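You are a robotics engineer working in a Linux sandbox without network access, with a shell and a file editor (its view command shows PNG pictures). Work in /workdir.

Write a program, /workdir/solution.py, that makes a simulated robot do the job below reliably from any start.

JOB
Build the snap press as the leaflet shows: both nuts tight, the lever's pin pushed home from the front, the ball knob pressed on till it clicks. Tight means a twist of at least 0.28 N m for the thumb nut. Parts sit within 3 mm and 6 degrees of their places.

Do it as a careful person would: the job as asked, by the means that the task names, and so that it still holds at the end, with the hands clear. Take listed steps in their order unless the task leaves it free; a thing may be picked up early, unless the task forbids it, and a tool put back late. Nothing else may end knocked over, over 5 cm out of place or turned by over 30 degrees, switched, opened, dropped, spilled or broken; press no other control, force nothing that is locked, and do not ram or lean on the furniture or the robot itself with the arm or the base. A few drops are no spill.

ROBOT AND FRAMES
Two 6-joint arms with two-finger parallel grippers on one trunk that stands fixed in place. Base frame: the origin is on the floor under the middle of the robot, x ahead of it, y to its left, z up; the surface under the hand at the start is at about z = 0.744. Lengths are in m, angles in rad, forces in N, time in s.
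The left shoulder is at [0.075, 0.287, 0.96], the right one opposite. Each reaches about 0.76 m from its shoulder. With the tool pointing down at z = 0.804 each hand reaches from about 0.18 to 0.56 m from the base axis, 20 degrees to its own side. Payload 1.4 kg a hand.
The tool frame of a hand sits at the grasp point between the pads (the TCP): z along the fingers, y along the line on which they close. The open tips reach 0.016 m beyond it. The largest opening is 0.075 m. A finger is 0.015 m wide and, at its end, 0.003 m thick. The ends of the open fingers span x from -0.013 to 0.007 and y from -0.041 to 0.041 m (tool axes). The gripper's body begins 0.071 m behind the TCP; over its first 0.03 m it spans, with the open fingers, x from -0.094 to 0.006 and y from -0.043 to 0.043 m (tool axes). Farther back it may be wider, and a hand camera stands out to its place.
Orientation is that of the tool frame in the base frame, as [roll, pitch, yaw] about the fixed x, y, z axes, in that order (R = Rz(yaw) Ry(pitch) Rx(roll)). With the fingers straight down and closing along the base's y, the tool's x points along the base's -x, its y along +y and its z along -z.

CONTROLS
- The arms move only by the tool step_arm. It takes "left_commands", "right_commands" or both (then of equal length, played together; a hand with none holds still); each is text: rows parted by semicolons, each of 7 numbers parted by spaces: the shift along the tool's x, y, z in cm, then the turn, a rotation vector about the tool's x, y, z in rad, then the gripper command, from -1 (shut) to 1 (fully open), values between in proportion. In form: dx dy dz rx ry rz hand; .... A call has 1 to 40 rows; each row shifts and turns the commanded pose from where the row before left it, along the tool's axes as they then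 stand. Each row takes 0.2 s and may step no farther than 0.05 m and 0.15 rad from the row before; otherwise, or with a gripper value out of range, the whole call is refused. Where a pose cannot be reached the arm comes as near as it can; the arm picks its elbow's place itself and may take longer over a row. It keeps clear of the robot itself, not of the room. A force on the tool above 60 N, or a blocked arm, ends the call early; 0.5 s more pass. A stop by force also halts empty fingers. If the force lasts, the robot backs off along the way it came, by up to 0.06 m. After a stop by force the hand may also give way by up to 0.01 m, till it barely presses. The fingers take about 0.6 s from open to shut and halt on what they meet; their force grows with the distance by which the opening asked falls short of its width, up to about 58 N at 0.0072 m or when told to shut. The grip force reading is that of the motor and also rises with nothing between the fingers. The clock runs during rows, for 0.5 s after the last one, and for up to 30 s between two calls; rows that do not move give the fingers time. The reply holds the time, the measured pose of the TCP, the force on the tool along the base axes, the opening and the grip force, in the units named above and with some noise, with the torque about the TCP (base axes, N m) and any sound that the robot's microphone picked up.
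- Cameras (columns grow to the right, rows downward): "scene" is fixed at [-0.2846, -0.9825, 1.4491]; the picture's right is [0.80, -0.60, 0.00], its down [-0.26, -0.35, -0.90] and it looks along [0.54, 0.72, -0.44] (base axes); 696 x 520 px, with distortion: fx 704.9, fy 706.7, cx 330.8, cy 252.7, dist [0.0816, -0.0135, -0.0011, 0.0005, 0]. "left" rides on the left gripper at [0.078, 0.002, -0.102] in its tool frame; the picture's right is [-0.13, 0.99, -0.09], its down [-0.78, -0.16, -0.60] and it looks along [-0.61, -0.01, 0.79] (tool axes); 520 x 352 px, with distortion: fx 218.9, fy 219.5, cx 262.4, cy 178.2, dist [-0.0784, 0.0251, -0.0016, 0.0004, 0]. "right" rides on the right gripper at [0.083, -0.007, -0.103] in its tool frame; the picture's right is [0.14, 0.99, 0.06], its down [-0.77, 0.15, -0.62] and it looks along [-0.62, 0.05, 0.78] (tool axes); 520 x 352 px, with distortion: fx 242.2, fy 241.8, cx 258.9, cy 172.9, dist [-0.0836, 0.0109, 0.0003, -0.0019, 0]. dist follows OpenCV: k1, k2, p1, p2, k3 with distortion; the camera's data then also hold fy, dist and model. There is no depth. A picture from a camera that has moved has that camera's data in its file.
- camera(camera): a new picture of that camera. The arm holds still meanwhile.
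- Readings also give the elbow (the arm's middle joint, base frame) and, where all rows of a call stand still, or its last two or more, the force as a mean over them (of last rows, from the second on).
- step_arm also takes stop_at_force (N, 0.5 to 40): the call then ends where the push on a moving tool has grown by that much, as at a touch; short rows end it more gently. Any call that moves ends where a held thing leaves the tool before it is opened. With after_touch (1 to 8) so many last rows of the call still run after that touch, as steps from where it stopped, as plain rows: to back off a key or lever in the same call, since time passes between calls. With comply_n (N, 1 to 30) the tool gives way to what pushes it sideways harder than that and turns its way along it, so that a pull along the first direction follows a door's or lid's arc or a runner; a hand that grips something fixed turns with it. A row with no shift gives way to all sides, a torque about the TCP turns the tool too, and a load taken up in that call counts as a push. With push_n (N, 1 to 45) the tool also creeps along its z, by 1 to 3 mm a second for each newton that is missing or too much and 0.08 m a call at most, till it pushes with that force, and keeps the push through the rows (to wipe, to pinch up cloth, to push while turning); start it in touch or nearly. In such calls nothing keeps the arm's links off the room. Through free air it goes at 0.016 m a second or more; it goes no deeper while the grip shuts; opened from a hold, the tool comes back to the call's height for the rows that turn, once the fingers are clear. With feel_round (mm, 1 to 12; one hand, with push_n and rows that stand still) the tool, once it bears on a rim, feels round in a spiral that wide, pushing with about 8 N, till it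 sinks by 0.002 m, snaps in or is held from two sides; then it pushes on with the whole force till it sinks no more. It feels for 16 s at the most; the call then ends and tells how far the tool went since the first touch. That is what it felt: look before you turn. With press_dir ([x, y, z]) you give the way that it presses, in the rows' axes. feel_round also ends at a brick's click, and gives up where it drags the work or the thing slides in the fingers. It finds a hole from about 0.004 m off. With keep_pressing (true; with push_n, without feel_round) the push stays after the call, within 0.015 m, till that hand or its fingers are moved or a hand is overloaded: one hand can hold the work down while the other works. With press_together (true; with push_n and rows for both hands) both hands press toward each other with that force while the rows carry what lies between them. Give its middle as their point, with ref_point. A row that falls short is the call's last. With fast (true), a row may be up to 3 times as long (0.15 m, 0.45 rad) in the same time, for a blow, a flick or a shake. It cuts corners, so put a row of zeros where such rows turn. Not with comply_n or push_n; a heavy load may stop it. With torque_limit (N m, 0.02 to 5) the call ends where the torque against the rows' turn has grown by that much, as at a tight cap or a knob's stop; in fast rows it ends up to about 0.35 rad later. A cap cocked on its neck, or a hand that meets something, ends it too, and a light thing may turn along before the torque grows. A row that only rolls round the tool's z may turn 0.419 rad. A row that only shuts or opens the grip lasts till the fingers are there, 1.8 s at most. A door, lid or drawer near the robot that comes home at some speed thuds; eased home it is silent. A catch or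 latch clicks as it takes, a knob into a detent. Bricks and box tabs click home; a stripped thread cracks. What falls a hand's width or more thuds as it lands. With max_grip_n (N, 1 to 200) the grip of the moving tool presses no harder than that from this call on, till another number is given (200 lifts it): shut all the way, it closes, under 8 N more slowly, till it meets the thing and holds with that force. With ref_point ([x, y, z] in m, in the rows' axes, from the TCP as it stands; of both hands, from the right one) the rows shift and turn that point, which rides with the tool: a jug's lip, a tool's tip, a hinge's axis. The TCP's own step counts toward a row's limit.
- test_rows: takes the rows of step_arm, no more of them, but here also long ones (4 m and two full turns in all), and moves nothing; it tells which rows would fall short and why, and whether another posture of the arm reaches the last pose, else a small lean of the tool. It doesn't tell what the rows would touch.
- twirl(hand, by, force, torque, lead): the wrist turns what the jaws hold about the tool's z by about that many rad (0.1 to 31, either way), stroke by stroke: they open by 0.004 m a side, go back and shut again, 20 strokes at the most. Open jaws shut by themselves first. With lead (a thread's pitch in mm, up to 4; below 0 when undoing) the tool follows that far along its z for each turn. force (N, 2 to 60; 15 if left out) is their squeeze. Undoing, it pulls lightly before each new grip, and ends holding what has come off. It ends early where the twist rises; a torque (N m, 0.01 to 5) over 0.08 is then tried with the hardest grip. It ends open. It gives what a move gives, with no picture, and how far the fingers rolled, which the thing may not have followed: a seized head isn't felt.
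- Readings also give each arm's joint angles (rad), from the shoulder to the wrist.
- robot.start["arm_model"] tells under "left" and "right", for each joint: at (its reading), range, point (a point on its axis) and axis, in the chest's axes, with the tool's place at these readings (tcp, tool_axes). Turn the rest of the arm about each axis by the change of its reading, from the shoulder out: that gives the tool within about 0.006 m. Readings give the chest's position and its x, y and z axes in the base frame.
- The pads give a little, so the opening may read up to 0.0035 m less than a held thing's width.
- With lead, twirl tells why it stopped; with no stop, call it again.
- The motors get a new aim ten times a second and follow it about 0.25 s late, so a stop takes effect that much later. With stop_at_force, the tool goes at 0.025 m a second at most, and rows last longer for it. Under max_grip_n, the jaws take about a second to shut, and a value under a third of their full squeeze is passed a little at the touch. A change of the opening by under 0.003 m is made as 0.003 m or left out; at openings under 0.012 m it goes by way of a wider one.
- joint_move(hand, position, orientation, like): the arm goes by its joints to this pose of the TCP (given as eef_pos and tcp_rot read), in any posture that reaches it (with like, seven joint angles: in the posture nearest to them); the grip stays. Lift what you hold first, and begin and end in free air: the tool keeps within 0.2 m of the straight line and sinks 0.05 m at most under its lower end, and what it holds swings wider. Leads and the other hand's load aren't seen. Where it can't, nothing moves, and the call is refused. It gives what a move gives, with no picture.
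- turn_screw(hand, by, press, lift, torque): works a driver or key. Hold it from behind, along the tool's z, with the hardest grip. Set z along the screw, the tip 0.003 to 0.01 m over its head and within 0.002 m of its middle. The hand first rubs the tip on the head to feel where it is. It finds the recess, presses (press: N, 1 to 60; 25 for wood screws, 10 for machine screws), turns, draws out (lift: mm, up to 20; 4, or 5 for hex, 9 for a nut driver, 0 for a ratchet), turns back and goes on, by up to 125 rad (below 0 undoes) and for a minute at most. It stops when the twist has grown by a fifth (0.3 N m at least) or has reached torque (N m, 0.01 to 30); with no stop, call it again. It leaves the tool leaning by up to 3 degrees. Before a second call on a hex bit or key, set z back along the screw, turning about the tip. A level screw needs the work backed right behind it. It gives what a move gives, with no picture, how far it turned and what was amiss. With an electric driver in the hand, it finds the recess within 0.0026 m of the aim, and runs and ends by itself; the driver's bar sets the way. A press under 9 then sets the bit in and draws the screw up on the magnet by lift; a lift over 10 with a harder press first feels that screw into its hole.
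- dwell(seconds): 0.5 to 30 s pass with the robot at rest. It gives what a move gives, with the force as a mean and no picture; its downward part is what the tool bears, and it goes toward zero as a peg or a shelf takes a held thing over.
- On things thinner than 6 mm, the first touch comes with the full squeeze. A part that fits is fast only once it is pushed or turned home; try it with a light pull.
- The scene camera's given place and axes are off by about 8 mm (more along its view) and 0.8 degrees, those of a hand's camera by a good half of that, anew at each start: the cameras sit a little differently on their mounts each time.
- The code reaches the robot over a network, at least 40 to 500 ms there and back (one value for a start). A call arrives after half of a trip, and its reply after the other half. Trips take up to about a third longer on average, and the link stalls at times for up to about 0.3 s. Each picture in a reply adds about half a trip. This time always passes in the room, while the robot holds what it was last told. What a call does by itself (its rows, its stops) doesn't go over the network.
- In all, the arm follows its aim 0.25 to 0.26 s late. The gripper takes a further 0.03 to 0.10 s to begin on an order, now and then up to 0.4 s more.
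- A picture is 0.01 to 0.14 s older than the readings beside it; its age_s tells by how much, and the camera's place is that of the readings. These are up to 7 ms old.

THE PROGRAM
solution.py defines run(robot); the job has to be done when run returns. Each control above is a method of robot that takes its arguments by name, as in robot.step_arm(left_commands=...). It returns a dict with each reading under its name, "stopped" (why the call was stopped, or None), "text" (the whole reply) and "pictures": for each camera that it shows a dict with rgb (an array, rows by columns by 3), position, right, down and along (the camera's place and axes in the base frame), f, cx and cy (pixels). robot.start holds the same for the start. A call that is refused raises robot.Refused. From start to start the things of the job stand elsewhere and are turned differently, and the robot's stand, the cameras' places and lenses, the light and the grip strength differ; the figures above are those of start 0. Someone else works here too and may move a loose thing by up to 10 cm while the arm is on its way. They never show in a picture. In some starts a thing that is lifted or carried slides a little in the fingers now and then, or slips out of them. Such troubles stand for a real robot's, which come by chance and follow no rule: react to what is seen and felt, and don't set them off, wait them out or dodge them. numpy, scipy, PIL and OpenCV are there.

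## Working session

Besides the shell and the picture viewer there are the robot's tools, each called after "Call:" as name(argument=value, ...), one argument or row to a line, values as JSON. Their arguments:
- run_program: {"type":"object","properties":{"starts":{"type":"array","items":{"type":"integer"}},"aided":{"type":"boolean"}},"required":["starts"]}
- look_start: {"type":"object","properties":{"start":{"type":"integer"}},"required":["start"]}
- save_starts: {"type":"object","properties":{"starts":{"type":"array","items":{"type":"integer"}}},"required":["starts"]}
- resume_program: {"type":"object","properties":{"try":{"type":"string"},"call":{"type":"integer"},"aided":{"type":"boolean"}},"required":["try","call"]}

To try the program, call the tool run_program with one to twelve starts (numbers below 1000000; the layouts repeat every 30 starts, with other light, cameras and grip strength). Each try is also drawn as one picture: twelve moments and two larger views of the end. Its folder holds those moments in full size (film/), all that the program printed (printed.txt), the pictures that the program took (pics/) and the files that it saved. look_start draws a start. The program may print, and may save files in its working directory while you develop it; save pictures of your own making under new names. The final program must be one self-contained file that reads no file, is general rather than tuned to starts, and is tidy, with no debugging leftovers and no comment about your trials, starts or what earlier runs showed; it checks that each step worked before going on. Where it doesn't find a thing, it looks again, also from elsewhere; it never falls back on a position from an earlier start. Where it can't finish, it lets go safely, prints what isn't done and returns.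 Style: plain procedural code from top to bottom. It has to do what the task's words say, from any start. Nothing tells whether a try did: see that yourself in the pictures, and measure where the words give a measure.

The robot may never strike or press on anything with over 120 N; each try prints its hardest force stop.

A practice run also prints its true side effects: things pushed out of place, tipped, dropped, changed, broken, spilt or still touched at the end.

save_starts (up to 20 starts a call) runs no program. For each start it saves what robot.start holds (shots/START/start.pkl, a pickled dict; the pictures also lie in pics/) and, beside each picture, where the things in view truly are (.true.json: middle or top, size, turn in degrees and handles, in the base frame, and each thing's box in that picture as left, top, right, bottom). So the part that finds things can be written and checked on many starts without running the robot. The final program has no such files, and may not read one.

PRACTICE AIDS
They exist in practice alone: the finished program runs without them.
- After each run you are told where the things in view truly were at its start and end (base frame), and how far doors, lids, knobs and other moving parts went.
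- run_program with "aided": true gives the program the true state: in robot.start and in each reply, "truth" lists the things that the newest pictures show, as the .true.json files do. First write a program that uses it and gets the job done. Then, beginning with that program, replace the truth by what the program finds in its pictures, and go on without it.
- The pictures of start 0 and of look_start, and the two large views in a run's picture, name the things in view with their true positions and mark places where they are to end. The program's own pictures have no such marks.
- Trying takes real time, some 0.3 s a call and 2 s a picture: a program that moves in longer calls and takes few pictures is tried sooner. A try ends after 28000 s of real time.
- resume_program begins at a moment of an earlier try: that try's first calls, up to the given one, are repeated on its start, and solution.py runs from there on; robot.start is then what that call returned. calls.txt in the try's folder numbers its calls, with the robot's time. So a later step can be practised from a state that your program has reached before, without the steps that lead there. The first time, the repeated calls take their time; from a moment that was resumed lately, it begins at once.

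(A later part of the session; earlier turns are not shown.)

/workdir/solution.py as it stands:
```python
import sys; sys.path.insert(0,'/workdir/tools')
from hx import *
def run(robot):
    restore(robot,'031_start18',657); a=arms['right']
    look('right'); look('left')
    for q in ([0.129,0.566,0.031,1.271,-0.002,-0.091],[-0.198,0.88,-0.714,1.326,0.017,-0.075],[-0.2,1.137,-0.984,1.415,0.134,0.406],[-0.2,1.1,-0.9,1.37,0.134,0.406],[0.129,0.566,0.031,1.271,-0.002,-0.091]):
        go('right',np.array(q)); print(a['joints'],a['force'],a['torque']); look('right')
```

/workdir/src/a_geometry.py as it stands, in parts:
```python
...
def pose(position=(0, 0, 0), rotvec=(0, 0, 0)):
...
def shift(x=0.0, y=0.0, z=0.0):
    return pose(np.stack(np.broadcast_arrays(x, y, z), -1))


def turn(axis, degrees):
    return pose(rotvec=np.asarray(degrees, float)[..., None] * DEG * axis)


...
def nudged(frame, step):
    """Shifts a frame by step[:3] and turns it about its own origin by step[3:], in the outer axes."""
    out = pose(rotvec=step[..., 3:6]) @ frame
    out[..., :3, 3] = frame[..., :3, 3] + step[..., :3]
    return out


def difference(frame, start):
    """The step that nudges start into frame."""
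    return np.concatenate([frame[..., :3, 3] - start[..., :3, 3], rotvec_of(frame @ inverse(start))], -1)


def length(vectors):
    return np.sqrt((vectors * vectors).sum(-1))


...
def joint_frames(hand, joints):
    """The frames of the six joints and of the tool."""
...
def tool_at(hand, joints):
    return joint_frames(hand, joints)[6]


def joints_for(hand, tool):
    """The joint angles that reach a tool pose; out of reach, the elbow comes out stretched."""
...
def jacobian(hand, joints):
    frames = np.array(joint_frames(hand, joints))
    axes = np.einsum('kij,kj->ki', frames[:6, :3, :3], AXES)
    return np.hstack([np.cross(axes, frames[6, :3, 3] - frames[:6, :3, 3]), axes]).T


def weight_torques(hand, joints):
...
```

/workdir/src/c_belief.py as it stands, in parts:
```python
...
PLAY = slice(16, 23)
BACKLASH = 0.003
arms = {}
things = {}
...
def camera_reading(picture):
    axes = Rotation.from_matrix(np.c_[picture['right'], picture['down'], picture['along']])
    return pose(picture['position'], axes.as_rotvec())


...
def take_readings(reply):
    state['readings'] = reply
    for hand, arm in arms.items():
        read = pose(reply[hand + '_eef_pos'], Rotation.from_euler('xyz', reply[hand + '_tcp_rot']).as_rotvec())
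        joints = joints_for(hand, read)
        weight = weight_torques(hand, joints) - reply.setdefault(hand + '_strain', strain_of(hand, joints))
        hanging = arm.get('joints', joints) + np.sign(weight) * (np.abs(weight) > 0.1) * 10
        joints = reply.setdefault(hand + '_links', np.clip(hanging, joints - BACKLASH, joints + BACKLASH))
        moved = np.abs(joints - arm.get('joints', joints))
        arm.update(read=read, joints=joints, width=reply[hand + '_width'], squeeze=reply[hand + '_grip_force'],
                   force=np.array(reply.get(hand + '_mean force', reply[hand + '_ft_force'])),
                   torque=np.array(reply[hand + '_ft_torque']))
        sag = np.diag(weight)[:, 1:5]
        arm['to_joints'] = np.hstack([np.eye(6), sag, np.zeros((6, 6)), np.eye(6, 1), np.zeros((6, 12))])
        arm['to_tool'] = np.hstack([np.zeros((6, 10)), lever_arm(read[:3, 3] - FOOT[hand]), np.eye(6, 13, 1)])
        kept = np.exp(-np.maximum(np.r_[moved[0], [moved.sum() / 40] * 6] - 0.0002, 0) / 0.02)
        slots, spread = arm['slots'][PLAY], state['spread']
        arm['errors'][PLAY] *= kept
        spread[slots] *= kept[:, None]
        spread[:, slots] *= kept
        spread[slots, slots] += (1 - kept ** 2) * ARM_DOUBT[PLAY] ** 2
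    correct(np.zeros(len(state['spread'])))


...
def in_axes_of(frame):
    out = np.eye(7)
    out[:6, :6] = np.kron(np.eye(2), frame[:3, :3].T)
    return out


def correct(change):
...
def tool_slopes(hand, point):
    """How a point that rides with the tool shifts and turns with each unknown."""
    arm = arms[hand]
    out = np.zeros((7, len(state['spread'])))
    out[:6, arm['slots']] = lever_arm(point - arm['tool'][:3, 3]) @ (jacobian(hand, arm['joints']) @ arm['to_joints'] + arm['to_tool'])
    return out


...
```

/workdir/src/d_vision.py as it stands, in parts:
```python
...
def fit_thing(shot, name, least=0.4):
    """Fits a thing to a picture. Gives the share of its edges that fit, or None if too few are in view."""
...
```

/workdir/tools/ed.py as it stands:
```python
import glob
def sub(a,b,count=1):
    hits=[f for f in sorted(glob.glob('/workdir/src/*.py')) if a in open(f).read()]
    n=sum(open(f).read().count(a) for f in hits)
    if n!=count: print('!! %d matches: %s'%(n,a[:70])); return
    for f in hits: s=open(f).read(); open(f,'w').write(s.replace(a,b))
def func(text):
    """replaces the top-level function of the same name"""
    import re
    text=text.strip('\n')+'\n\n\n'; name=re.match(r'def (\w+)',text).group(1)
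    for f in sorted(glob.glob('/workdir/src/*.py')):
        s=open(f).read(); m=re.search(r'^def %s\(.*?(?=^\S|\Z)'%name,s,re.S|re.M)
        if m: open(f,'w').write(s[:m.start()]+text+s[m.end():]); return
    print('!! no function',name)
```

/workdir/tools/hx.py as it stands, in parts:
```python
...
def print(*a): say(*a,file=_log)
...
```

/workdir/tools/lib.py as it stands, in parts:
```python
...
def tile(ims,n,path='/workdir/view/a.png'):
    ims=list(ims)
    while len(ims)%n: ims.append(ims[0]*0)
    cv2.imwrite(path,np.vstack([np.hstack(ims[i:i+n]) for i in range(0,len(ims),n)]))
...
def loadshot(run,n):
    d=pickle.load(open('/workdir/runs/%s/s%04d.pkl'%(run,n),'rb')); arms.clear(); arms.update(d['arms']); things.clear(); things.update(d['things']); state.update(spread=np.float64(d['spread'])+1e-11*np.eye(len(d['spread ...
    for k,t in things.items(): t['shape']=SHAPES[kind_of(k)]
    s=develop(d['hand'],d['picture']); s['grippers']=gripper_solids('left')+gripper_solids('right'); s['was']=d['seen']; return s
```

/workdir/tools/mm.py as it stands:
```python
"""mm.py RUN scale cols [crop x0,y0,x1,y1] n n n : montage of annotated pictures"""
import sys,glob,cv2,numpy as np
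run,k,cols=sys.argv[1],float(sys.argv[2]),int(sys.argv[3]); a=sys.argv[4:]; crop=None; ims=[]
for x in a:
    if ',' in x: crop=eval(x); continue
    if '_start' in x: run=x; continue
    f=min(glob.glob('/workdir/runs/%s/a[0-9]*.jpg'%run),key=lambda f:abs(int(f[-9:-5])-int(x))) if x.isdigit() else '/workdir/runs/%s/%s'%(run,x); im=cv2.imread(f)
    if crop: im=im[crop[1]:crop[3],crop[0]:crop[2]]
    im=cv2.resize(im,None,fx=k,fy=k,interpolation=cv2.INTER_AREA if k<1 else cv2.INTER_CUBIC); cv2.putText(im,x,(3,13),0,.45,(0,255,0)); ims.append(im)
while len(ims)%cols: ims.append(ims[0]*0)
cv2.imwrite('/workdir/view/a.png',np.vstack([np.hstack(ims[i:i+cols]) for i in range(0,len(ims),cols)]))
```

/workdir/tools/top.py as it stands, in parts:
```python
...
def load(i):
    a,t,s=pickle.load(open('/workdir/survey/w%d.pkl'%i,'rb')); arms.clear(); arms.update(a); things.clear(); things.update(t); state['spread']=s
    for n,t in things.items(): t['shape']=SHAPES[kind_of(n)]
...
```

Call:
resume_program(
  try="031_start18",
  call=657,
)

```text
start 18: the program ran to its end; ended at 1208 s after 12 calls; force stops 0; side effects: none; picture: runs/033_start18/film.png
truly, at the start (base frame, m): die table middle [0.723, 0.219, 0.737], turned -164.0 degrees; edge fence middle [0.581, -0.517, 0.744], turned -26.0 degrees; lower die middle [0.457, -0.281, 0.765], turned 63.0 degrees; return spring middle [0.382, -0.245, 0.778], turned -98.0 degrees; return spring middle [0.367, -0.354, 0.778], turned -98.0 degrees; guide bar middle [0.365, 0.259, 0.755], turned 85.0 degrees; ram middle [0.505, -0.384, 0.783], turned -143.0 degrees; press head middle [0.56, 0.28, 0.769], turned -159.0 degrees; press lever middle [0.444, 0.229, 0.758], turned 81.0 degrees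; pivot pin middle [0.481, -0.333, 0.759], turned 75.0 degrees; thumb nut middle [0.375, -0.299, 0.76], turned 166.0 degrees; thumb nut middle [0.359, -0.408, 0.76], turned 53.0 degrees; ball knob middle [0.313, -0.264, 0.745], turned 172.0 degrees; peg board middle [0.371, -0.326, 0.745], turned -98.0 degrees; pin rack middle [0.481, -0.333, 0.748], turned -65.0 degrees; parts board middle [0.438, 0.216, 0.74], turned -110.0 degrees
truly, at the end (base frame, m): die table middle [0.447, -0.063, 0.755], turned 85.0 degrees; edge fence middle [0.485, -0.067, 0.761], turned 85.0 degrees; lower die middle [0.447, -0.062, 0.761], turned 55.0 degrees; return spring middle [0.44, -0.131, 0.772], turned -159.0 degrees; return spring middle [0.453, 0.005, 0.772], turned 94.0 degrees; guide bar middle [0.447, -0.062, 0.803], turned -95.0 degrees; ram middle [0.447, -0.062, 0.826], turned -84.0 degrees; press head middle [0.448, -0.062, 0.86], turned -95.0 degrees; press lever middle [0.444, 0.229, 0.758], turned 65.0 degrees; pivot pin middle [0.481, -0.333, 0.759], turned 75.0 degrees; thumb nut middle [0.441, -0.131, 0.852], turned 146.0 degrees; thumb nut middle [0.453, 0.005, 0.852], turned 26.0 degrees; ball knob middle [0.313, -0.264, 0.745], turned 172.0 degrees; peg board middle [0.371, -0.327, 0.745], turned -98.0 degrees; pin rack middle [0.481, -0.333, 0.748], turned -65.0 degrees; felt washer middle [0.379, -0.537, 0.755], turned -41.0 degrees
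```

```bash
cd /workdir; cat runs/033_start18/log.txt | sed -E 's/ +/ /g' | cut -c1-150 | tail -50
```

```text
restored; differs [np.float64(0.2), np.float64(0.2)]
 look 658 r ba67 sp75 nu56! he60 gu63 di68 fe76
 look 659 l ba74 sp68 sp62! pe84 ra78 nu74 nu68 lo60 ra58 pi69! he65 gu67 le62 di68
[ 0.13 0.567 0.036 1.268 0.004 -0.091] [ 0. -1.1 0. ] [ 0.01 0.03 -0.02]
 look 661 r pe68 ra65 nu59 gu61 le49 kn83
[-0.199 0.882 -0.722 1.33 0.015 -0.074] [-3.2 0.2 -0.3] [ 0. -0.03 0. ]
 look 663 r ba73! sp58 pe79 ra68 pi53! fe62
[-0.2 1.156 -1.033 1.419 0.125 0.406] [-1.6 -0.2 -0.1] [-0.05 -0.06 0.03]
 look 665 r ra2 pi9
[-0.2 1.102 -0.892 1.364 0.13 0.406] [ 2.3 -0.3 0.7] [-0.01 0.02 0.01]
 look 667 r pe0 ra0 pi56!
[ 0.126 0.558 0.041 1.269 0.005 -0.087] [ 1.8 -0.1 0.6] [ 0.03 -0.02 -0.02]
 look 669 r sp67 pe70 ra69 nu52! gu62 le48 kn82
```

```bash
cd /workdir/tools; python mm.py 033_start18 0.6 2 663 665 667 669; python - <<'E'
from lib import *
for n in (663,665,667):
    d=pickle.load(open('/workdir/runs/033_start18/s%04d.pkl'%n,'rb'))
    s=loadshot('033_start18',n); a=arms['right']; print(a['read'][:3,3],a['tool'][:3,3],difference(a['tool'],a['read'])*1000,difference(camera_reading(d['picture']),a['read']@a['mount'])*1000,d['readings']['right_strain'])
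E
```

```text
[ 0.502 -0.391  0.907] [ 0.487 -0.38   0.911] [-14.66   10.483   4.234  -8.259 111.538  11.589] [-0.003  0.244  0.176 -0.539 -2.171 -0.243] [0. 0. 0. 0. 0. 0.]
[ 0.537 -0.359  0.86 ] [ 0.524 -0.353  0.864] [-12.534   5.726   3.592  -7.318  93.347   3.307] [ 0.063  0.088  0.238 -0.464 -0.551  0.928] [0. 0. 0. 0. 0. 0.]
[ 0.525 -0.354  0.853] [ 0.513 -0.35   0.857] [-12.452   4.047   4.322  -7.706  91.482   0.307] [ 0.209  0.103  0.045  0.849 -0.062  1.743] [0. 0. 0. 0. 0. 0.]
```

View /workdir/view/a.png

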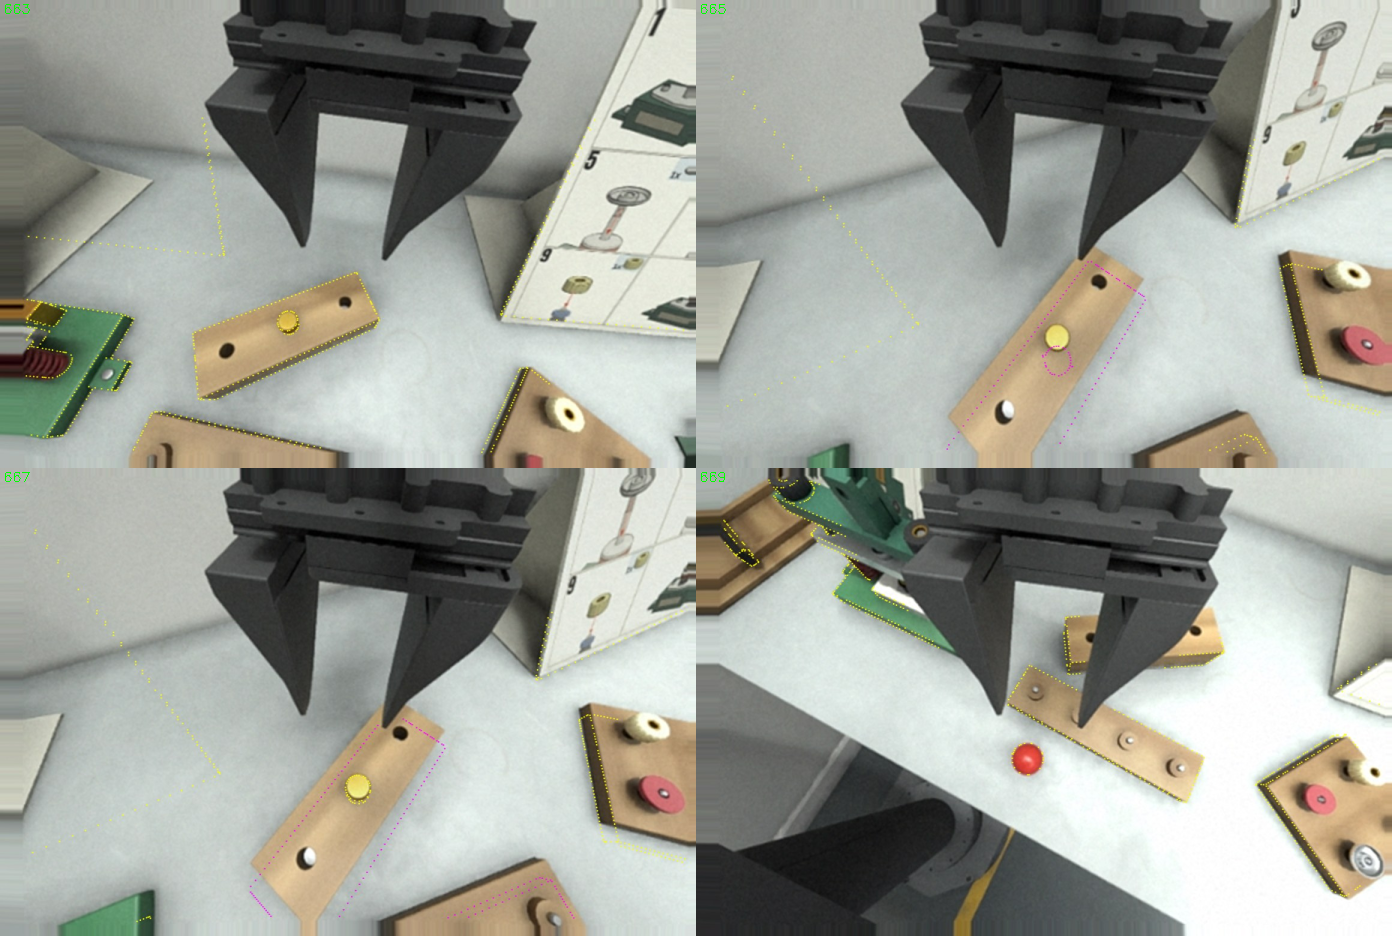

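```bash
cd /workdir/tools; cat > res.py <<'E'
"""camera pose of each shot fitted freely against the fixed things, against the final arm model"""
from lib import *
import copy
def residuals(run,hand,extra=(),step=1):
    files=sorted(glob.glob('/workdir/runs/%s/s0*.pkl'%run)); loadshot(run,int(files[-1][-8:-4])); E=arms[hand]['errors'].copy(); E[PLAY]=0
    fixed={n:copy.copy(things[n]) for n in('base','rack','peg board') if n in things}; out=[]
    for f in files[::step]+list(extra):
        if pickle.load(open(f,'rb'))['hand']!=hand: continue
        s=loadshot(f.split('/')[-2],int(f[-8:-4])); a=arms[hand]
        if a['load'].any(): continue
        things.update({n:copy.copy(t) for n,t in fixed.items()}); a['errors']=E.copy(); state['spread']=1e-12*np.eye(len(state['spread'])); correct(np.zeros(len(state['spread'])))
        T0=a['tool'].copy(); sl=a['slots'][PLAY]; state['spread'][sl,sl]+=np.square([0.002]+[0.005]*3+[0.012]*3)
        sh=[fit_thing(s,n) or 0 for n in fixed]
        if sum(v>.55 for v in sh)>=1: out.append((int(f[-8:-4]),a['joints'].copy(),T0,a['tool'].copy(),sh,tool_slopes(hand,T0[:3,3])[:6]@state['spread']@tool_slopes(hand,T0[:3,3])[:6].T))
    return out
if __name__=='__main__':
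    for n,q,T0,T,sh,C in residuals('026_start18','right',sorted(glob.glob('/workdir/runs/033_start18/s0*.pkl'))):
        d=in_axes_of(turn(EZ,q[0]/DEG))[:6,:6]@difference(T,T0)*1000
        print(n,' '.join('%5.2f'%v for v in q),'|',' '.join('%5.1f'%v for v in d),'| %.2f'%weight_torques('right',q)[3],' '.join('%.0f'%(v*100) for v in sh))
E
python res.py
```

```text
6  0.71  0.21  0.02  1.16 -0.09  0.44 |   0.2  -0.4   1.1  -1.1   2.5   0.1 | 0.13 70 72 74
8  0.65  0.39 -0.23  1.22 -0.09  0.38 |   1.2  -0.2   1.1  -3.3   1.8   3.0 | 0.15 63 74 75
16  0.03  0.37 -0.01  1.20 -0.01  0.02 |   0.2  -0.0  -0.1   0.8  -1.6   0.1 | -0.20 63 66 67
18 -0.20  0.43 -0.10  0.89  0.04 -0.13 |   0.8   0.6   0.4  -3.3  -3.8  -3.2 | 0.42 73 69 0
20 -0.50  0.52 -0.23  1.15  0.04 -0.32 |   0.4   1.3  -1.0   4.9   0.3   3.0 | 0.05 78 75 60
75  0.02  0.83 -0.46  1.26  0.04  0.02 |  -3.1   2.6   0.3   0.9  -1.5   1.9 | -0.33 64 70 64
77  0.02  0.86 -0.30  1.07  0.04  0.02 |  -0.8   1.1   1.5  -0.4  -4.0   2.6 | -0.32 65 71 67
80  0.02  0.90 -0.24  0.97  0.04  0.02 |  -0.1   1.5   1.5  -3.0  -4.5  -1.1 | -0.33 70 73 61
84  0.02  0.86 -0.26  1.03  0.04  0.02 |  -0.1   0.8  -0.4  -4.1  -2.4   2.1 | -0.34 65 71 65
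86  0.48  1.05 -0.63  1.18  0.12  0.56 |  -5.9   6.6   0.1   1.7   5.6   7.9 | -0.24 59 80 74
90  0.49  1.01 -0.51  1.04  0.07  0.58 |  -3.4   3.3  -0.1   1.1   6.0   3.9 | -0.13 53 80 73
100  0.46  1.12 -0.77  1.25  0.10  0.55 |  -9.2  10.2  -1.7   3.8   7.8  15.8 | -0.23 57 83 79
102 -0.41  0.50  0.39 -0.20 -0.01  0.03 |   1.4  -2.1   0.3   0.2  -0.2  -1.5 | 1.29 0 61 0
114  0.99  0.53  0.64 -0.46  0.00  0.04 |  -1.5   0.5   1.1  13.4   6.0   0.6 | 1.27 68 0 0
120  1.00  0.46  0.70 -0.49 -0.01  0.03 |  -1.5  -0.7   1.0   8.0   5.8  -4.5 | 1.33 68 0 0
122  0.98  0.62 -0.09  0.67  0.02  0.03 |  -0.1   0.6  -0.0  -3.9  -6.4  -2.1 | 0.48 67 0 0
124  0.98  0.73 -0.04  0.52  0.03  0.03 |  -0.5   1.2  -0.2  -5.7  -8.6  -0.1 | 0.46 66 0 0
127  0.98  0.80 -0.04  0.45  0.03  0.03 |  -0.4   0.6   1.8   6.4  -2.0   3.3 | 0.45 70 0 0
132  0.98  0.80 -0.05  0.47  0.03  0.03 |  -0.4  -0.5   0.5   6.9   2.6   0.4 | 0.45 68 0 0
150 -0.39  0.70 -0.17  1.31  0.18  0.39 |   1.7   0.4  -0.5   2.9   0.3  -3.8 | -0.68 66 73 60
152 -0.38  0.73 -0.00  1.12  0.18  0.41 |   1.4   1.6   0.2  -3.0  -2.7  -2.3 | -0.69 68 73 61
155 -0.37  0.77  0.07  1.01  0.19  0.42 |   1.5   1.2   0.1  -3.0  -2.6  -2.5 | -0.70 64 75 60
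161 -0.37  0.73  0.06  1.05  0.20  0.42 |   1.2   1.4  -1.3  -4.8  -1.5  -0.8 | -0.69 67 74 59
163  0.90  0.81 -0.54  1.20 -0.33 -1.63 |   1.9   2.1   0.0   0.1   1.1   6.5 | 0.19 55 78 71
169  0.94  0.83 -0.40  1.04 -0.44 -1.59 |   2.3   0.8  -1.5  -5.3   8.4  -4.2 | 0.17 60 78 64
187  0.93  0.89 -0.31  0.88 -0.36 -1.60 |  -0.3  -0.3  -0.4  -0.7  -3.9  -4.2 | 0.18 61 0 86
189  0.13  0.57  0.03  1.27 -0.00 -0.09 |   1.0   1.1   0.5  -3.9  -2.3  -6.3 | -0.75 59 63 74
192 -0.04  0.56  0.22  0.87 -0.04 -0.34 |   1.5   0.6  -0.9   0.7  -2.7   4.2 | -0.36 67 65 57
194  0.07  0.29  0.41  0.85  0.04 -0.33 |  -0.8   0.2  -0.5   1.7  -2.9  -5.1 | -0.17 0 73 68
196 -0.12  0.09  0.32  1.07  0.05 -0.29 |  -0.8   0.9  -1.4   1.5   1.1  -3.5 | -0.02 67 76 70
198  0.15  0.90 -0.47  1.43  0.06  0.02 |  -3.6   2.2  -0.5   5.7  -4.1   4.7 | -0.73 61 68 67
200  0.14  0.86 -0.22  1.22  0.06  0.02 |   0.6  -0.4   0.8  -0.9  -4.6   2.6 | -0.75 58 70 66
203  0.15  0.90 -0.16  1.15  0.05  0.03 |   0.5  -0.8   0.7  -8.3  -8.2   0.1 | -0.80 57 72 68
207  0.16  0.88 -0.17  1.19  0.05  0.02 |   0.4  -1.5  -0.0  -3.0  -0.4   4.7 | -0.80 63 74 67
209  0.18  0.77 -0.41  1.34  0.38  1.01 |  -1.7   2.3   1.0  -0.1  -2.5   8.7 | -0.33 62 0 63
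215  0.22  0.76 -0.30  1.19  0.30  1.08 |   0.2  -1.0   1.2  -1.3  -4.7  -1.2 | -0.25 63 78 60
230  0.17  0.90 -0.28  1.08  0.37  1.01 |  -1.1  -0.4  -0.6   3.1  -7.5   1.6 | -0.34 59 0 73
269 -0.20  0.88 -0.71  1.33  0.02 -0.08 |  -6.0   4.9  -1.9  -3.6   5.4  13.6 | -0.07 79 71 76
271 -0.21  0.90 -0.54  1.12  0.02 -0.08 |  -3.6   2.5  -0.7   7.0   1.9   6.7 | -0.04 0 71 77
274 -0.20  0.92 -0.46  1.02  0.02 -0.08 |  -2.4   2.3  -0.4   6.8   1.2   6.3 | -0.04 0 71 65
279 -0.20  0.91 -0.56  1.13  0.02 -0.08 |  -4.7   1.9  -2.6   6.8   7.7   6.3 | -0.04 0 70 70
281  0.59  0.89 -0.73  1.33  0.02 -0.36 |  -4.2   8.5  -1.7   8.2   4.1  13.3 | -0.05 64 0 0
285  0.58  0.78 -0.50  1.13  0.04 -0.37 |   1.1  -0.7  -1.5   5.5  -2.1  -0.4 | 0.11 63 0 0
296  0.60  0.93 -0.77  1.33  0.02 -0.37 |  -5.8   4.9  -1.8   2.2   2.8   3.3 | -0.05 63 0 0
326  0.97  0.91 -0.52  1.11  0.04 -0.50 |   0.3  -0.8   0.0   7.1  -5.9   3.6 | -0.05 61 0 0
335  0.92  0.62 -0.02  0.89  0.04 -0.56 |  -0.5   0.8  -0.2   1.7  -5.8   8.4 | -0.03 67 0 0
337  0.91  0.71  0.06  0.72  0.04 -0.56 |   2.2  -1.4   0.0   8.1  -1.5   2.4 | -0.02 68 0 0
340  0.92  0.78  0.08  0.63  0.04 -0.56 |   0.9  -2.0  -1.0   0.8 -10.6   8.2 | -0.04 60 0 0
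345  0.92  0.78  0.09  0.62  0.03 -0.56 |  -1.5  -1.0  -0.2  11.3   4.2  11.4 | -0.04 63 0 0
347  0.63  0.82 -0.56  1.24  0.04 -0.84 |  -0.6  -0.9  -3.1   2.2  -2.9   0.9 | -0.01 78 0 0
351  0.65  0.75 -0.38  1.09 -0.00 -0.83 |  -0.0  -0.6  -4.4  -0.3  -0.2   3.1 | 0.08 77 0 0
359  0.66  0.72 -0.33  1.04 -0.02 -0.83 |   0.8  -0.0  -3.2  -0.9  -1.0   1.3 | 0.12 76 0 0
373  0.63  0.80 -0.55  1.21  0.02 -0.86 |  -2.0  -1.1  -1.6   1.4  -4.8   0.4 | 0.06 70 0 0
658  0.27  0.47  0.01  0.98  0.54 -1.47 |   0.4  -0.4  -1.7   5.4  -1.5   3.9 | 0.20 68 0 0
661  0.13  0.57  0.04  1.27  0.00 -0.09 |  -0.2  -1.2   0.0  -5.0  -8.8  -7.7 | -0.76 70 68 72
663 -0.20  0.88 -0.72  1.33  0.01 -0.07 |  -7.2   5.4  -0.9  -3.6   8.0   7.3 | -0.06 79 70 75
665 -0.20  1.16 -1.03  1.42  0.13  0.41 | -14.0   4.6  -4.4   5.0  25.4   9.0 | -0.14 0 56 79
667 -0.20  1.10 -0.89  1.36  0.13  0.41 | -11.9   4.6  -3.8   4.2  25.3   8.8 | -0.20 0 54 77
669  0.13  0.56  0.04  1.27  0.01 -0.09 |  -0.3   0.4  -1.3  -5.1 -10.5   0.7 | -0.75 0 69 72
```

```bash
cd /workdir/tools; cat > res2.py <<'E'
from res import *
out={}
for run in eval(sys.argv[1]):
    for h in HANDS: out[run,h]=residuals(run,h,sorted(glob.glob('/workdir/runs/033_start18/s0*.pkl')) if '18' in run else ())
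pickle.dump(out,open('/tmp/res%s.pkl'%sys.argv[2],'wb'))
E
ls ../runs | tail -22 | tr '\n' ' '; export OMP_NUM_THREADS=1; python res2.py "['026_start18','026_start26']" 0 & python res2.py "['025_start5','025_start7']" 1; wait
cat > res3.py <<'E'
from lib import *
from scipy.optimize import least_squares
D={}; [D.update(pickle.load(open('/tmp/res%d.pkl'%i,'rb'))) for i in(0,1)]
def fit(key,use,show=False):
    h=key[1]; R=D[key]; Q=np.array([r[1] for r in R]); T=np.array([r[3] for r in R]); W=np.array([weight_torques(h,q) for q in Q])
    L=np.array([np.linalg.inv(np.linalg.cholesky(r[5]+np.diag([.0006]*3+[.003]*3)**2+.002**2*np.outer(*[jacobian(h,r[1])[:,0]]*2))) for r in R])
    pri=dict(off=np.full(6,.1),sag=np.array([.005,.005,.02,.02]),foot=np.r_[[.03]*3,[.03]*3],tool=np.r_[[.03]*3,[.1]*3],world=np.full(3,.1),link=np.full(18,.02),twist=np.full(18,.05),gain=np.full(6,.05),quad=np.full(6,.05),lin=np.full(9,.1))
    names=['off','sag','foot']+use; sd=np.hstack([pri[n] for n in names])
    def un(x):
        p={n:0*v for n,v in pri.items()}; p.update(zip(names,np.split(x*sd,np.cumsum([len(pri[n]) for n in names])))); return p
    def model(x):
        p=un(x); q=Q*(1+p['gain'])+p['off']+p['quad']*Q*Q; q[:,1:5]+=W[:,1:5]*p['sag']; M=pose(FOOT[h]+p['foot'][:3],p['foot'][3:])
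        for k in range(6): M=M@pose(LINKS[k]+p['link'][3*k:3*k+3],p['twist'][3*k:3*k+3])@pose(rotvec=q[:,k:k+1]*AXES[k])
        M=M@FLANGE@pose(p['tool'][:3],p['tool'][3:])
        return nudged(M,np.c_[(M[:,:3,3]-M[:,:3,3].mean(0))@p['lin'].reshape(3,3),np.tile(p['world'],(len(M),1))])
    f=lambda x: np.r_[np.einsum('nij,nj->ni',L,difference(T,model(x))).ravel(),x]
    s=least_squares(f,0*sd); d=difference(T,model(s.x))*1000
    if show: print({n:(v*1000).round(0) for n,v in un(s.x).items() if n in names})
    return 2*s.cost/len(R)/6,d
if __name__=='__main__':
  for key in D: print(key,len(D[key]),' '.join('%s %.2f'%('+'.join(u),fit(key,u)[0]) for u in([],['tool'],['world'],['link'],['twist'],['link','twist'],['gain'],['gain','quad'],['lin'])))
E
python res3.py
```

```text
021_start20 022_start0 022_start30 022_start60 022_start90 023_start16 024_start16 025_start0 025_start16 025_start5 025_start7 026_start18 026_start24 026_start26 026_start5 027_start26 028_start26 029_start26 030_start26 031_start18 032_start18 033_start18 ('026_start18', 'left') 26  0.45 tool 0.39 world 0.43 link 0.43 twist 0.41 link+twist 0.39 gain 0.40 gain+quad 0.36 lin 0.42
('026_start18', 'right') 60  3.98 tool 3.47 world 3.75 link 2.89 twist 3.32 link+twist 2.51 gain 3.54 gain+quad 2.14 lin 2.73
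('026_start26', 'left') 46  0.58 tool 0.56 world 0.58 link 0.53 twist 0.54 link+twist 0.51 gain 0.55 gain+quad 0.52 lin 0.56
('026_start26', 'right') 19  0.44 tool 0.39 world 0.34 link 0.29 twist 0.39 link+twist 0.27 gain 0.38 gain+quad 0.36 lin 0.31
('025_start5', 'left') 23  0.31 tool 0.28 world 0.28 link 0.30 twist 0.27 link+twist 0.24 gain 0.26 gain+quad 0.24 lin 0.28
('025_start5', 'right') 46  0.56 tool 0.52 world 0.53 link 0.51 twist 0.54 link+twist 0.50 gain 0.54 gain+quad 0.52 lin 0.50
('025_start7', 'left') 21  0.35 tool 0.34 world 0.35 link 0.33 twist 0.34 link+twist 0.31 gain 0.34 gain+quad 0.29 lin 0.29
('025_start7', 'right') 32  1.52 tool 1.50 world 1.48 link 1.45 twist 1.42 link+twist 1.38 gain 1.48 gain+quad 1.44 lin 1.42
```

```bash
cd /workdir/tools; python - <<'E'
from res3 import *
for key in list(D):
    Q=np.array([r[1] for r in D[key]]); c,d=fit(key,[],True); k=Q[:,2]<-.55
    print(key,[(round(float(q),2),e[:3].round(0).tolist()) for q,e in zip(Q[k,2],d[k])][:6] if key!=('026_start18','right') else '')
key=('026_start18','right'); D[key]=[r for r in D[key] if r[1][2]>-.42]
for u in([],['tool'],['world']): print(u,fit(key,u,True)[0])
key=('025_start7','right'); c,d=fit(key,[])
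for r,e in zip(D[key],d):
    if abs(e[:3]).max()>2.5: print(r[0],r[1].round(2),e.round(1),np.round(r[4],2))
E
```

```text
{'off': array([  7.,  -9.,   3.,  13., -26., -34.]), 'sag': array([ 1., -0.,  3.,  8.]), 'foot': array([ -7.,   1.,   2.,   0., -16.,   1.])}
('026_start18', 'left') [(-0.78, [-2.0, -3.0, -0.0]), (-0.81, [1.0, 1.0, -1.0]), (-0.77, [-0.0, -1.0, -1.0]), (-0.66, [0.0, -2.0, -2.0]), (-0.71, [-1.0, -1.0, -0.0])]
{'off': array([  7., -46., -14., 117., -20.,  11.]), 'sag': array([ 6., -2.,  8., -2.]), 'foot': array([  6.,  -1.,  -9.,  -4., -23.,   1.])}
('026_start18', 'right') 
{'off': array([  7.,  -8.,  -0.,  79.,  -5., -42.]), 'sag': array([ 1., -1.,  4., -3.]), 'foot': array([  3.,  -0.,  -5.,  -4., -12.,   1.])}
('026_start26', 'left') [(-0.58, [-0.0, -1.0, 0.0]), (-0.56, [-0.0, -0.0, 1.0]), (-0.62, [-0.0, 0.0, -1.0]), (-0.6, [-1.0, -0.0, 0.0]), (-0.67, [-3.0, -0.0, 2.0]), (-0.61, [0.0, -1.0, 1.0])]
{'off': array([ 19.,   3.,  -4.,  43., -56.,  15.]), 'sag': array([1., 0., 4., 2.]), 'foot': array([ -2.,  -1.,  -1.,   2., -18.,   2.])}
('026_start26', 'right') [(-0.6, [-1.0, 0.0, 1.0]), (-0.64, [1.0, 0.0, -0.0])]
{'off': array([  1.,  11.,  -6.,   5.,  -1., -47.]), 'sag': array([ 1., -0.,  3.,  2.]), 'foot': array([  4.,   0.,   1.,  -1., -18.,   0.])}
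('025_start5', 'left') [(-0.57, [1.0, 1.0, 2.0]), (-0.72, [-1.0, -1.0, 1.0])]
{'off': array([ -6.,  -3.,  -4., -30.,   8., -20.]), 'sag': array([ 1., -0.,  6.,  3.]), 'foot': array([ -5.,  -1.,   1.,   1., -10.,  -1.])}
('025_start5', 'right') [(-0.71, [1.0, 0.0, 0.0]), (-0.6, [-0.0, 0.0, -1.0]), (-0.77, [0.0, 0.0, -1.0]), (-0.57, [-0.0, 1.0, -1.0]), (-0.62, [-2.0, 2.0, 0.0])]
{'off': array([  3.,   0.,  -3., -31.,  -6., -37.]), 'sag': array([1., 1., 3., 1.]), 'foot': array([  1.,  -0.,  -2.,  -3., -14.,   0.])}
('025_start7', 'left') []
{'off': array([  8., -13.,   8., -52., -33.,   1.]), 'sag': array([1., 0., 8., 1.]), 'foot': array([-3.,  1., -0.,  1., -7.,  1.])}
('025_start7', 'right') [(-0.64, [1.0, -0.0, -0.0])]
{'off': array([  7.,  -7.,   4.,  82., -18.,  13.]), 'sag': array([1., 1., 6., 3.]), 'foot': array([  8.,  -1.,   0.,  -8., -19.,   1.])}
[] 0.9155272810661996
{'off': array([  8.,   0.,  -1.,  82., -19.,   7.]), 'sag': array([1., 1., 5., 0.]), 'foot': array([  9.,  -1.,   0.,  -7., -20.,   1.]), 'tool': array([ 0., -0., -0., -1., -3.,  7.])}
['tool'] 0.8725892108916536
{'off': array([  7.,  -7.,   2.,  84., -19.,  13.]), 'sag': array([1., 1., 6., 3.]), 'foot': array([  9.,  -1.,   0.,  -9., -16.,   1.]), 'world': array([ 2., -3.,  1.])}
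['world'] 0.9026689882847916
18 [-0.02  0.5  -0.2   0.94  0.   -0.01] [-2.3 -2.9  5.6 -1.8  0.2 -1. ] [0.   0.59 0.  ]
159 [ 0.58  0.25  0.72  0.26 -0.02  0.12] [-11.6   7.3   8.8  -2.2  20.6 -21.4] [0.53 0.74 0.32]
167 [ 0.57  0.34  0.71  0.18 -0.01  0.12] [ 1.9  4.5 -1.2 -0.3  3.8 -3.3] [0.63 0.78 0.75]
```

```bash
cd /workdir/tools; python - <<'E'
from res3 import *
key=('026_start18','right')
for r in sorted(D[key],key=lambda r:r[1][2])[::2]:
    q=r[1]; P=tool_at('right',q); d=difference(shift(.0115,.0023,0)@r[3],P)*1000
    print('%3d'%r[0],' '.join('%5.2f'%v for v in q),'|',' '.join('%4.0f'%v for v in d),'|',' '.join('%5.2f'%v for v in P[:3,3]))
E
```

```text
665 -0.20  1.16 -1.03  1.42  0.13  0.41 |  -13   13    1    4  108    4 |  0.54 -0.36  0.86
296  0.60  0.93 -0.77  1.33  0.02 -0.37 |   -5  -10    1  -78   59   -3 |  0.45 -0.05  0.90
281  0.59  0.89 -0.73  1.33  0.02 -0.36 |   -6   -6    1  -73   60    7 |  0.45 -0.06  0.90
269 -0.20  0.88 -0.71  1.33  0.02 -0.08 |   -6   11    5   -8   87    7 |  0.50 -0.39  0.90
347  0.63  0.82 -0.56  1.24  0.04 -0.84 |    3  -13   -1  -76   49   -6 |  0.44 -0.05  0.89
373  0.63  0.80 -0.55  1.21  0.02 -0.86 |    2  -14    0  -77   47   -7 |  0.45 -0.05  0.90
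163  0.90  0.81 -0.54  1.20 -0.33 -1.63 |    7  -11   -1  -95   27    0 |  0.44  0.02  0.92
 90  0.49  1.01 -0.51  1.04  0.07  0.58 |   -2   -9    2  -73   65   -2 |  0.45 -0.05  0.80
198  0.15  0.90 -0.47  1.43  0.06  0.02 |   -2   -1   11  -36   68    6 |  0.42 -0.23  0.86
274 -0.20  0.92 -0.46  1.02  0.02 -0.08 |   -3    8    6    2   81    0 |  0.50 -0.39  0.82
169  0.94  0.83 -0.40  1.04 -0.44 -1.59 |   10  -11   -2 -104   25  -11 |  0.44  0.02  0.88
359  0.66  0.72 -0.33  1.04 -0.02 -0.83 |    4  -12   -2  -81   46   -7 |  0.44 -0.05  0.88
 77  0.02  0.86 -0.30  1.07  0.04  0.02 |   -1    1   10  -29   73   -1 |  0.46 -0.28  0.82
230  0.17  0.90 -0.28  1.08  0.37  1.01 |    1   -4    4  -40   69    0 |  0.45 -0.14  0.82
 80  0.02  0.90 -0.24  0.97  0.04  0.02 |    0    1   10  -31   72   -5 |  0.46 -0.28  0.79
  8  0.65  0.39 -0.23  1.22 -0.09  0.38 |    3  -11    2  -81   44   -6 |  0.36 -0.07  0.98
207  0.16  0.88 -0.17  1.19  0.05  0.02 |    4   -5   13  -46   69    6 |  0.38 -0.24  0.80
203  0.15  0.90 -0.16  1.15  0.05  0.03 |    4   -4   13  -47   59    2 |  0.38 -0.24  0.79
122  0.98  0.62 -0.09  0.67  0.02  0.03 |    8  -18   -6  -95   17  -13 |  0.31  0.09  0.86
127  0.98  0.80 -0.04  0.45  0.03  0.03 |    8  -20   -4  -94   28   -9 |  0.32  0.09  0.78
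335  0.92  0.62 -0.02  0.89  0.04 -0.56 |    7  -17    1  -90   22    1 |  0.31  0.00  0.84
152 -0.38  0.73 -0.00  1.12  0.18  0.41 |    5    8   12    5   75   -1 |  0.37 -0.37  0.82
  6  0.71  0.21  0.02  1.16 -0.09  0.44 |    4  -13    3  -83   40   -8 |  0.31 -0.08  0.97
661  0.13  0.57  0.04  1.27  0.00 -0.09 |    3   -4   13  -43   58   -7 |  0.34 -0.27  0.88
161 -0.37  0.73  0.06  1.05  0.20  0.42 |    5    8   11    2   76    0 |  0.37 -0.36  0.81
155 -0.37  0.77  0.07  1.01  0.19  0.42 |    6    7   12    4   75   -1 |  0.37 -0.37  0.79
345  0.92  0.78  0.09  0.62  0.03 -0.56 |    9  -21    0  -87   30    8 |  0.31 -0.00  0.75
196 -0.12  0.09  0.32  1.07  0.05 -0.29 |   -2    4    5  -12   73  -10 |  0.33 -0.34  0.94
102 -0.41  0.50  0.39 -0.20 -0.01  0.03 |    6    8   -9   30   77  -18 |  0.52 -0.50  0.85
114  0.99  0.53  0.64 -0.46  0.00  0.04 |   10  -18  -14  -92   44  -15 |  0.31  0.08  0.79
```

```bash
cd /workdir/tools; python - <<'E'
s=open('res3.py').read()
s=s.replace("lin=np.full(9,.1))","lin=np.full(9,.1),sj=np.full(6,.2),sw=np.full(6,.1),st=np.full(6,.1),sr=np.full(6,.1))")
s=s.replace("q=Q*(1+p['gain'])","S=np.maximum(-.35-Q[:,2:3],0) if MODE[0]==0 else np.maximum(length(joint_frames(h,Q)[MODE[0]][:,:3,3]-FOOT[h]-MODE[2])-MODE[1],0)*10; q=S*p['sj']+Q*(1+p['gain'])")
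s=s.replace("        return nudged(M,np.c_","        M=nudged(M,S*p['sw'])@pose(S*p['st'][:3],S*p['st'][3:]); Z=turn(EZ,Q[:,0]/DEG)[:,:3,:3]; M=nudged(M,S*np.c_[Z@p['sr'][:3],Z@p['sr'][3:]])\n        return nudged(M,np.c_")
s=s.replace("def fit(","MODE=[0,0,0]\ndef fit(")
open('res3.py','w').write(s)
from res3 import *
key=('026_start18','right')
for u in ('sj','sw','st','sr'): c,d=fit(key,[u],True); print(u,c)
c,d=fit(key,['sj'])
for r,e in zip(D[key],d):
    if abs(e[:3]).max()>2.: print(r[0],r[1].round(2),e.round(1),np.round(r[4],2))
for n in (86,100,269,281,285,296,347):
    d=pickle.load(open('/workdir/runs/026_start18/s%04d.pkl'%n,'rb')); r=d['readings']; a=d['arms']['right']; print(n,r['right_ft_force'],r['right_ft_torque'],r['chest position'],(joints_for('right',a['aim'])-a['joints']).round(3),np.round(r['right_joint angles'],3),a['joints'])
E
```

```text
{'off': array([  4.,  11.,   4.,  71., -18.,  10.]), 'sag': array([0., 1., 7., 0.]), 'foot': array([  7.,   0.,   4.,  -8., -20.,   0.]), 'sj': array([ 27., -51., 138., -38.,   5.,  -1.])}
sj 1.6004582644381664
{'off': array([  6., -10.,   7.,  77., -18.,  12.]), 'sag': array([ 2.,  1.,  5., -1.]), 'foot': array([  9.,  -1.,   1.,  -8., -20.,   1.]), 'sw': array([-23.,  10.,  -5.,   8.,  17.,  20.])}
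sw 1.2626056801422807
{'off': array([  8.,   5.,  -1.,  77., -18.,  13.]), 'sag': array([ 1.,  1.,  6., 11.]), 'foot': array([  7.,  -1.,   2.,  -6., -21.,   1.]), 'st': array([ 22.,   0.,   6.,  -2.,  21., -12.])}
st 1.746676632448504
{'off': array([  4.,   8.,   3.,  69., -18.,  10.]), 'sag': array([ 1.,  2.,  6., -0.]), 'foot': array([  8.,   0.,   4.,  -8., -18.,   0.]), 'sr': array([-23.,  12.,  -5.,   6.,  23.,  23.])}
sr 1.4363786058319894
86 [ 0.48  1.05 -0.63  1.18  0.12  0.56] [-1.8  2.3  1.1  1.  -2.3  0.6] [0.59 0.8  0.81]
100 [ 0.46  1.12 -0.77  1.25  0.1   0.55] [-3.6  3.4  0.2  4.1 -5.2  5.2] [0.57 0.83 0.8 ]
102 [-0.41  0.5   0.39 -0.2  -0.01  0.03] [ 3.9 -1.7 -1.5  0.6 -0.2 -1.5] [0.   0.66 0.  ]
104 [-0.41  0.68  0.32 -0.3  -0.    0.03] [-4.4 -2.9  2.1  7.  -2.7  1.6] [0.   0.69 0.  ]
155 [-0.37  0.77  0.07  1.01  0.19  0.42] [ 2.1  0.4  0.3 -1.7  3.9 -1.3] [0.65 0.74 0.61]
163 [ 0.9   0.81 -0.54  1.2  -0.33 -1.63] [ 2.3  3.2  1.5  3.2 -2.9  2.2] [0.55 0.79 0.72]
169 [ 0.94  0.83 -0.4   1.04 -0.44 -1.59] [  1.1   2.3  -1.7 -10.3   2.6  -5.2] [0.6  0.76 0.61]
281 [ 0.59  0.89 -0.73  1.33  0.02 -0.36] [-1.1  3.7  1.1 11.  -4.   3.7] [0.64 0.   0.  ]
285 [ 0.58  0.78 -0.5   1.13  0.04 -0.37] [ 3.6 -0.7 -0.   8.8 -5.  -4.1] [0.61 0.   0.  ]
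326 [ 0.97  0.91 -0.52  1.11  0.04 -0.5 ] [ 3.9  0.5  0.7 11.7 -0.1 -0.7] [0.61 0.   0.  ]
337 [ 0.91  0.71  0.06  0.72  0.04 -0.56] [ 2.   0.1 -0.3  3.8  7.2  2.8] [0.68 0.   0.  ]
345 [ 0.92  0.78  0.09  0.62  0.03 -0.56] [-0.1 -2.4 -2.   5.6  8.1 15.4] [0.59 0.   0.  ]
347 [ 0.63  0.82 -0.56  1.24  0.04 -0.84] [ 3.9 -1.6 -1.3  6.8 -6.3 -4.2] [0.78 0.   0.  ]
351 [ 0.65  0.75 -0.38  1.09 -0.   -0.83] [ 0.2 -1.2 -4.4 -0.8  1.2  2.8] [0.77 0.   0.  ]
359 [ 0.66  0.72 -0.33  1.04 -0.02 -0.83] [-0.4 -0.3 -3.5 -1.5  1.5  2. ] [0.76 0.   0.  ]
373 [ 0.63  0.8  -0.55  1.21  0.02 -0.86] [ 2.6 -2.4  0.3  6.1 -8.2 -4. ] [0.64 0.   0.  ]
663 [-0.2   0.88 -0.72  1.33  0.01 -0.07] [-0.9  1.1  2.  -4.8 -4.  -2.3] [0.79 0.7  0.77]
665 [-0.2   1.16 -1.03  1.42  0.13  0.41] [-4.7 -3.4 -0.9  2.4 -1.1 -9.1] [0.   0.56 0.78]
667 [-0.2   1.1  -0.89  1.36  0.13  0.41] [-3.2 -1.6 -1.1  3.4  5.4 -5.2] [0.   0.54 0.76]
86 [-0.1, -0.9, 0.2] [0.02, 0.0, 0.01] [-0.0002, 0.0, 0.96] [ 0.006  0.015 -0.012  0.009 -0.005  0.006] [0.478 1.047 0.    0.932 1.187 1.449 0.559] [ 0.475  1.05  -0.635  1.184  0.12   0.556]
100 [0.0, 0.1, -1.1] [0.07, 0.02, -0.01] [-0.0002, 0.0, 0.96] [-0.005 -0.018 -0.018  0.013  0.004 -0.008] [0.461 1.114 0.    0.796 1.253 1.471 0.545] [ 0.463  1.115 -0.772  1.25   0.096  0.547]
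269 [0.3, 0.2, 0.4] [-0.01, 0.03, -0.01] [-0.0002, 0.0, 0.96] [-0.002  0.017 -0.02  -0.003  0.004 -0.009] [-0.201  0.876  0.     0.855  1.321  1.552 -0.079] [-0.198  0.88  -0.714  1.326  0.017 -0.075]
281 [-0.5, 0.6, -1.2] [0.0, -0.06, 0.0] [-0.0002, 0.0, 0.96] [-0.001  0.025 -0.033  0.024  0.01  -0.   ] [ 0.593  0.89   0.     0.834  1.332  1.55  -0.358] [ 0.59   0.892 -0.731  1.328  0.018 -0.355]
285 [-1.9, -1.0, -0.1] [0.04, -0.05, 0.02] [-0.0002, 0.0, 0.96] [-0.006  0.008 -0.015  0.006  0.011 -0.011] [ 0.579  0.778  0.     1.066  1.122  1.525 -0.374] [ 0.582  0.782 -0.502  1.126  0.042 -0.37 ]
296 [-1.1, -1.6, -1.0] [-0.01, -0.03, 0.06] [-0.0002, 0.0, 0.96] [ 0.001  0.015 -0.022  0.014  0.002 -0.001] [ 0.595  0.929  0.     0.791  1.335  1.552 -0.37 ] [ 0.597  0.931 -0.774  1.331  0.02  -0.368]
347 [-1.5, -0.3, -4.5] [0.03, 0.0, 0.02] [-0.0001, 0.0, 0.96] [-0.002 -0.014 -0.017  0.02  -0.022 -0.005] [ 0.627  0.819  0.     1.009  1.237  1.534 -0.846] [ 0.63   0.823 -0.56   1.235  0.04  -0.844]
```

```bash
cd /workdir/tools; python - <<'E'
from ed import *
sub("        spread[slots, slots] += (1 - kept ** 2) * ARM_DOUBT[PLAY] ** 2\n","        spread[slots, slots] += (1 - kept ** 2) * (ARM_DOUBT[PLAY] ** 2 + (REACH_DOUBT * max(STRETCHED + 0.9 - joints[2], 0)) ** 2)\n")
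sub("BACKLASH = 0.003\n","REACH_DOUBT = np.r_[0, [0.01] * 3, [0.015] * 3]\nBACKLASH = 0.003\n")
E
cp ../runs/032_start18/solution.py ../solution.py
```

```text
(no output)
```

Call:
resume_program(
  try="031_start18",
  call=657,
)

```text
start 18: the program ran to its end; ended at 1258 s after 45 calls; force stops 0; side effects: press lever is still touched; press pin is still touched; picture: runs/034_start18/film.png
truly, at the start (base frame, m): die table middle [0.723, 0.219, 0.737], turned -164.0 degrees; edge fence middle [0.581, -0.517, 0.744], turned -26.0 degrees; lower die middle [0.457, -0.281, 0.765], turned 63.0 degrees; return spring middle [0.382, -0.245, 0.778], turned -98.0 degrees; return spring middle [0.367, -0.354, 0.778], turned -98.0 degrees; guide bar middle [0.365, 0.259, 0.755], turned 85.0 degrees; ram middle [0.505, -0.384, 0.783], turned -143.0 degrees; press head middle [0.56, 0.28, 0.769], turned -159.0 degrees; press lever middle [0.444, 0.229, 0.758], turned 81.0 degrees; pivot pin middle [0.481, -0.333, 0.759], turned 75.0 degrees; thumb nut middle [0.375, -0.299, 0.76], turned 166.0 degrees; thumb nut middle [0.359, -0.408, 0.76], turned 53.0 degrees; ball knob middle [0.313, -0.264, 0.745], turned 172.0 degrees; peg board middle [0.371, -0.326, 0.745], turned -98.0 degrees; pin rack middle [0.481, -0.333, 0.748], turned -65.0 degrees; parts board middle [0.438, 0.216, 0.74], turned -110.0 degrees
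truly, at the end (base frame, m): die table middle [0.447, -0.063, 0.755], turned 85.0 degrees; edge fence middle [0.485, -0.067, 0.761], turned 85.0 degrees; lower die middle [0.447, -0.062, 0.761], turned 55.0 degrees; return spring middle [0.44, -0.131, 0.772], turned -159.0 degrees; return spring middle [0.453, 0.005, 0.772], turned 94.0 degrees; guide bar middle [0.447, -0.062, 0.803], turned -95.0 degrees; ram middle [0.447, -0.062, 0.826], turned -84.0 degrees; press head middle [0.448, -0.062, 0.86], turned -95.0 degrees; press lever middle [0.452, -0.012, 0.877], turned 48.0 degrees; pivot pin middle [0.39, -0.084, 0.874], turned 86.0 degrees; thumb nut middle [0.441, -0.131, 0.852], turned 146.0 degrees; thumb nut middle [0.453, 0.005, 0.852], turned 26.0 degrees; ball knob middle [0.313, -0.264, 0.745], turned 172.0 degrees; leaflet middle [0.651, 0.141, 0.865], turned -105.0 degrees; parts board middle [0.438, 0.216, 0.74], turned -110.0 degrees; peg board middle [0.371, -0.327, 0.745], turned -98.0 degrees
[-0.42  1.13  0.04 -0.65 -0.08 -0.1 ] [-3.66 -3.06 45.54 -0.52  3.77  1.35]
```

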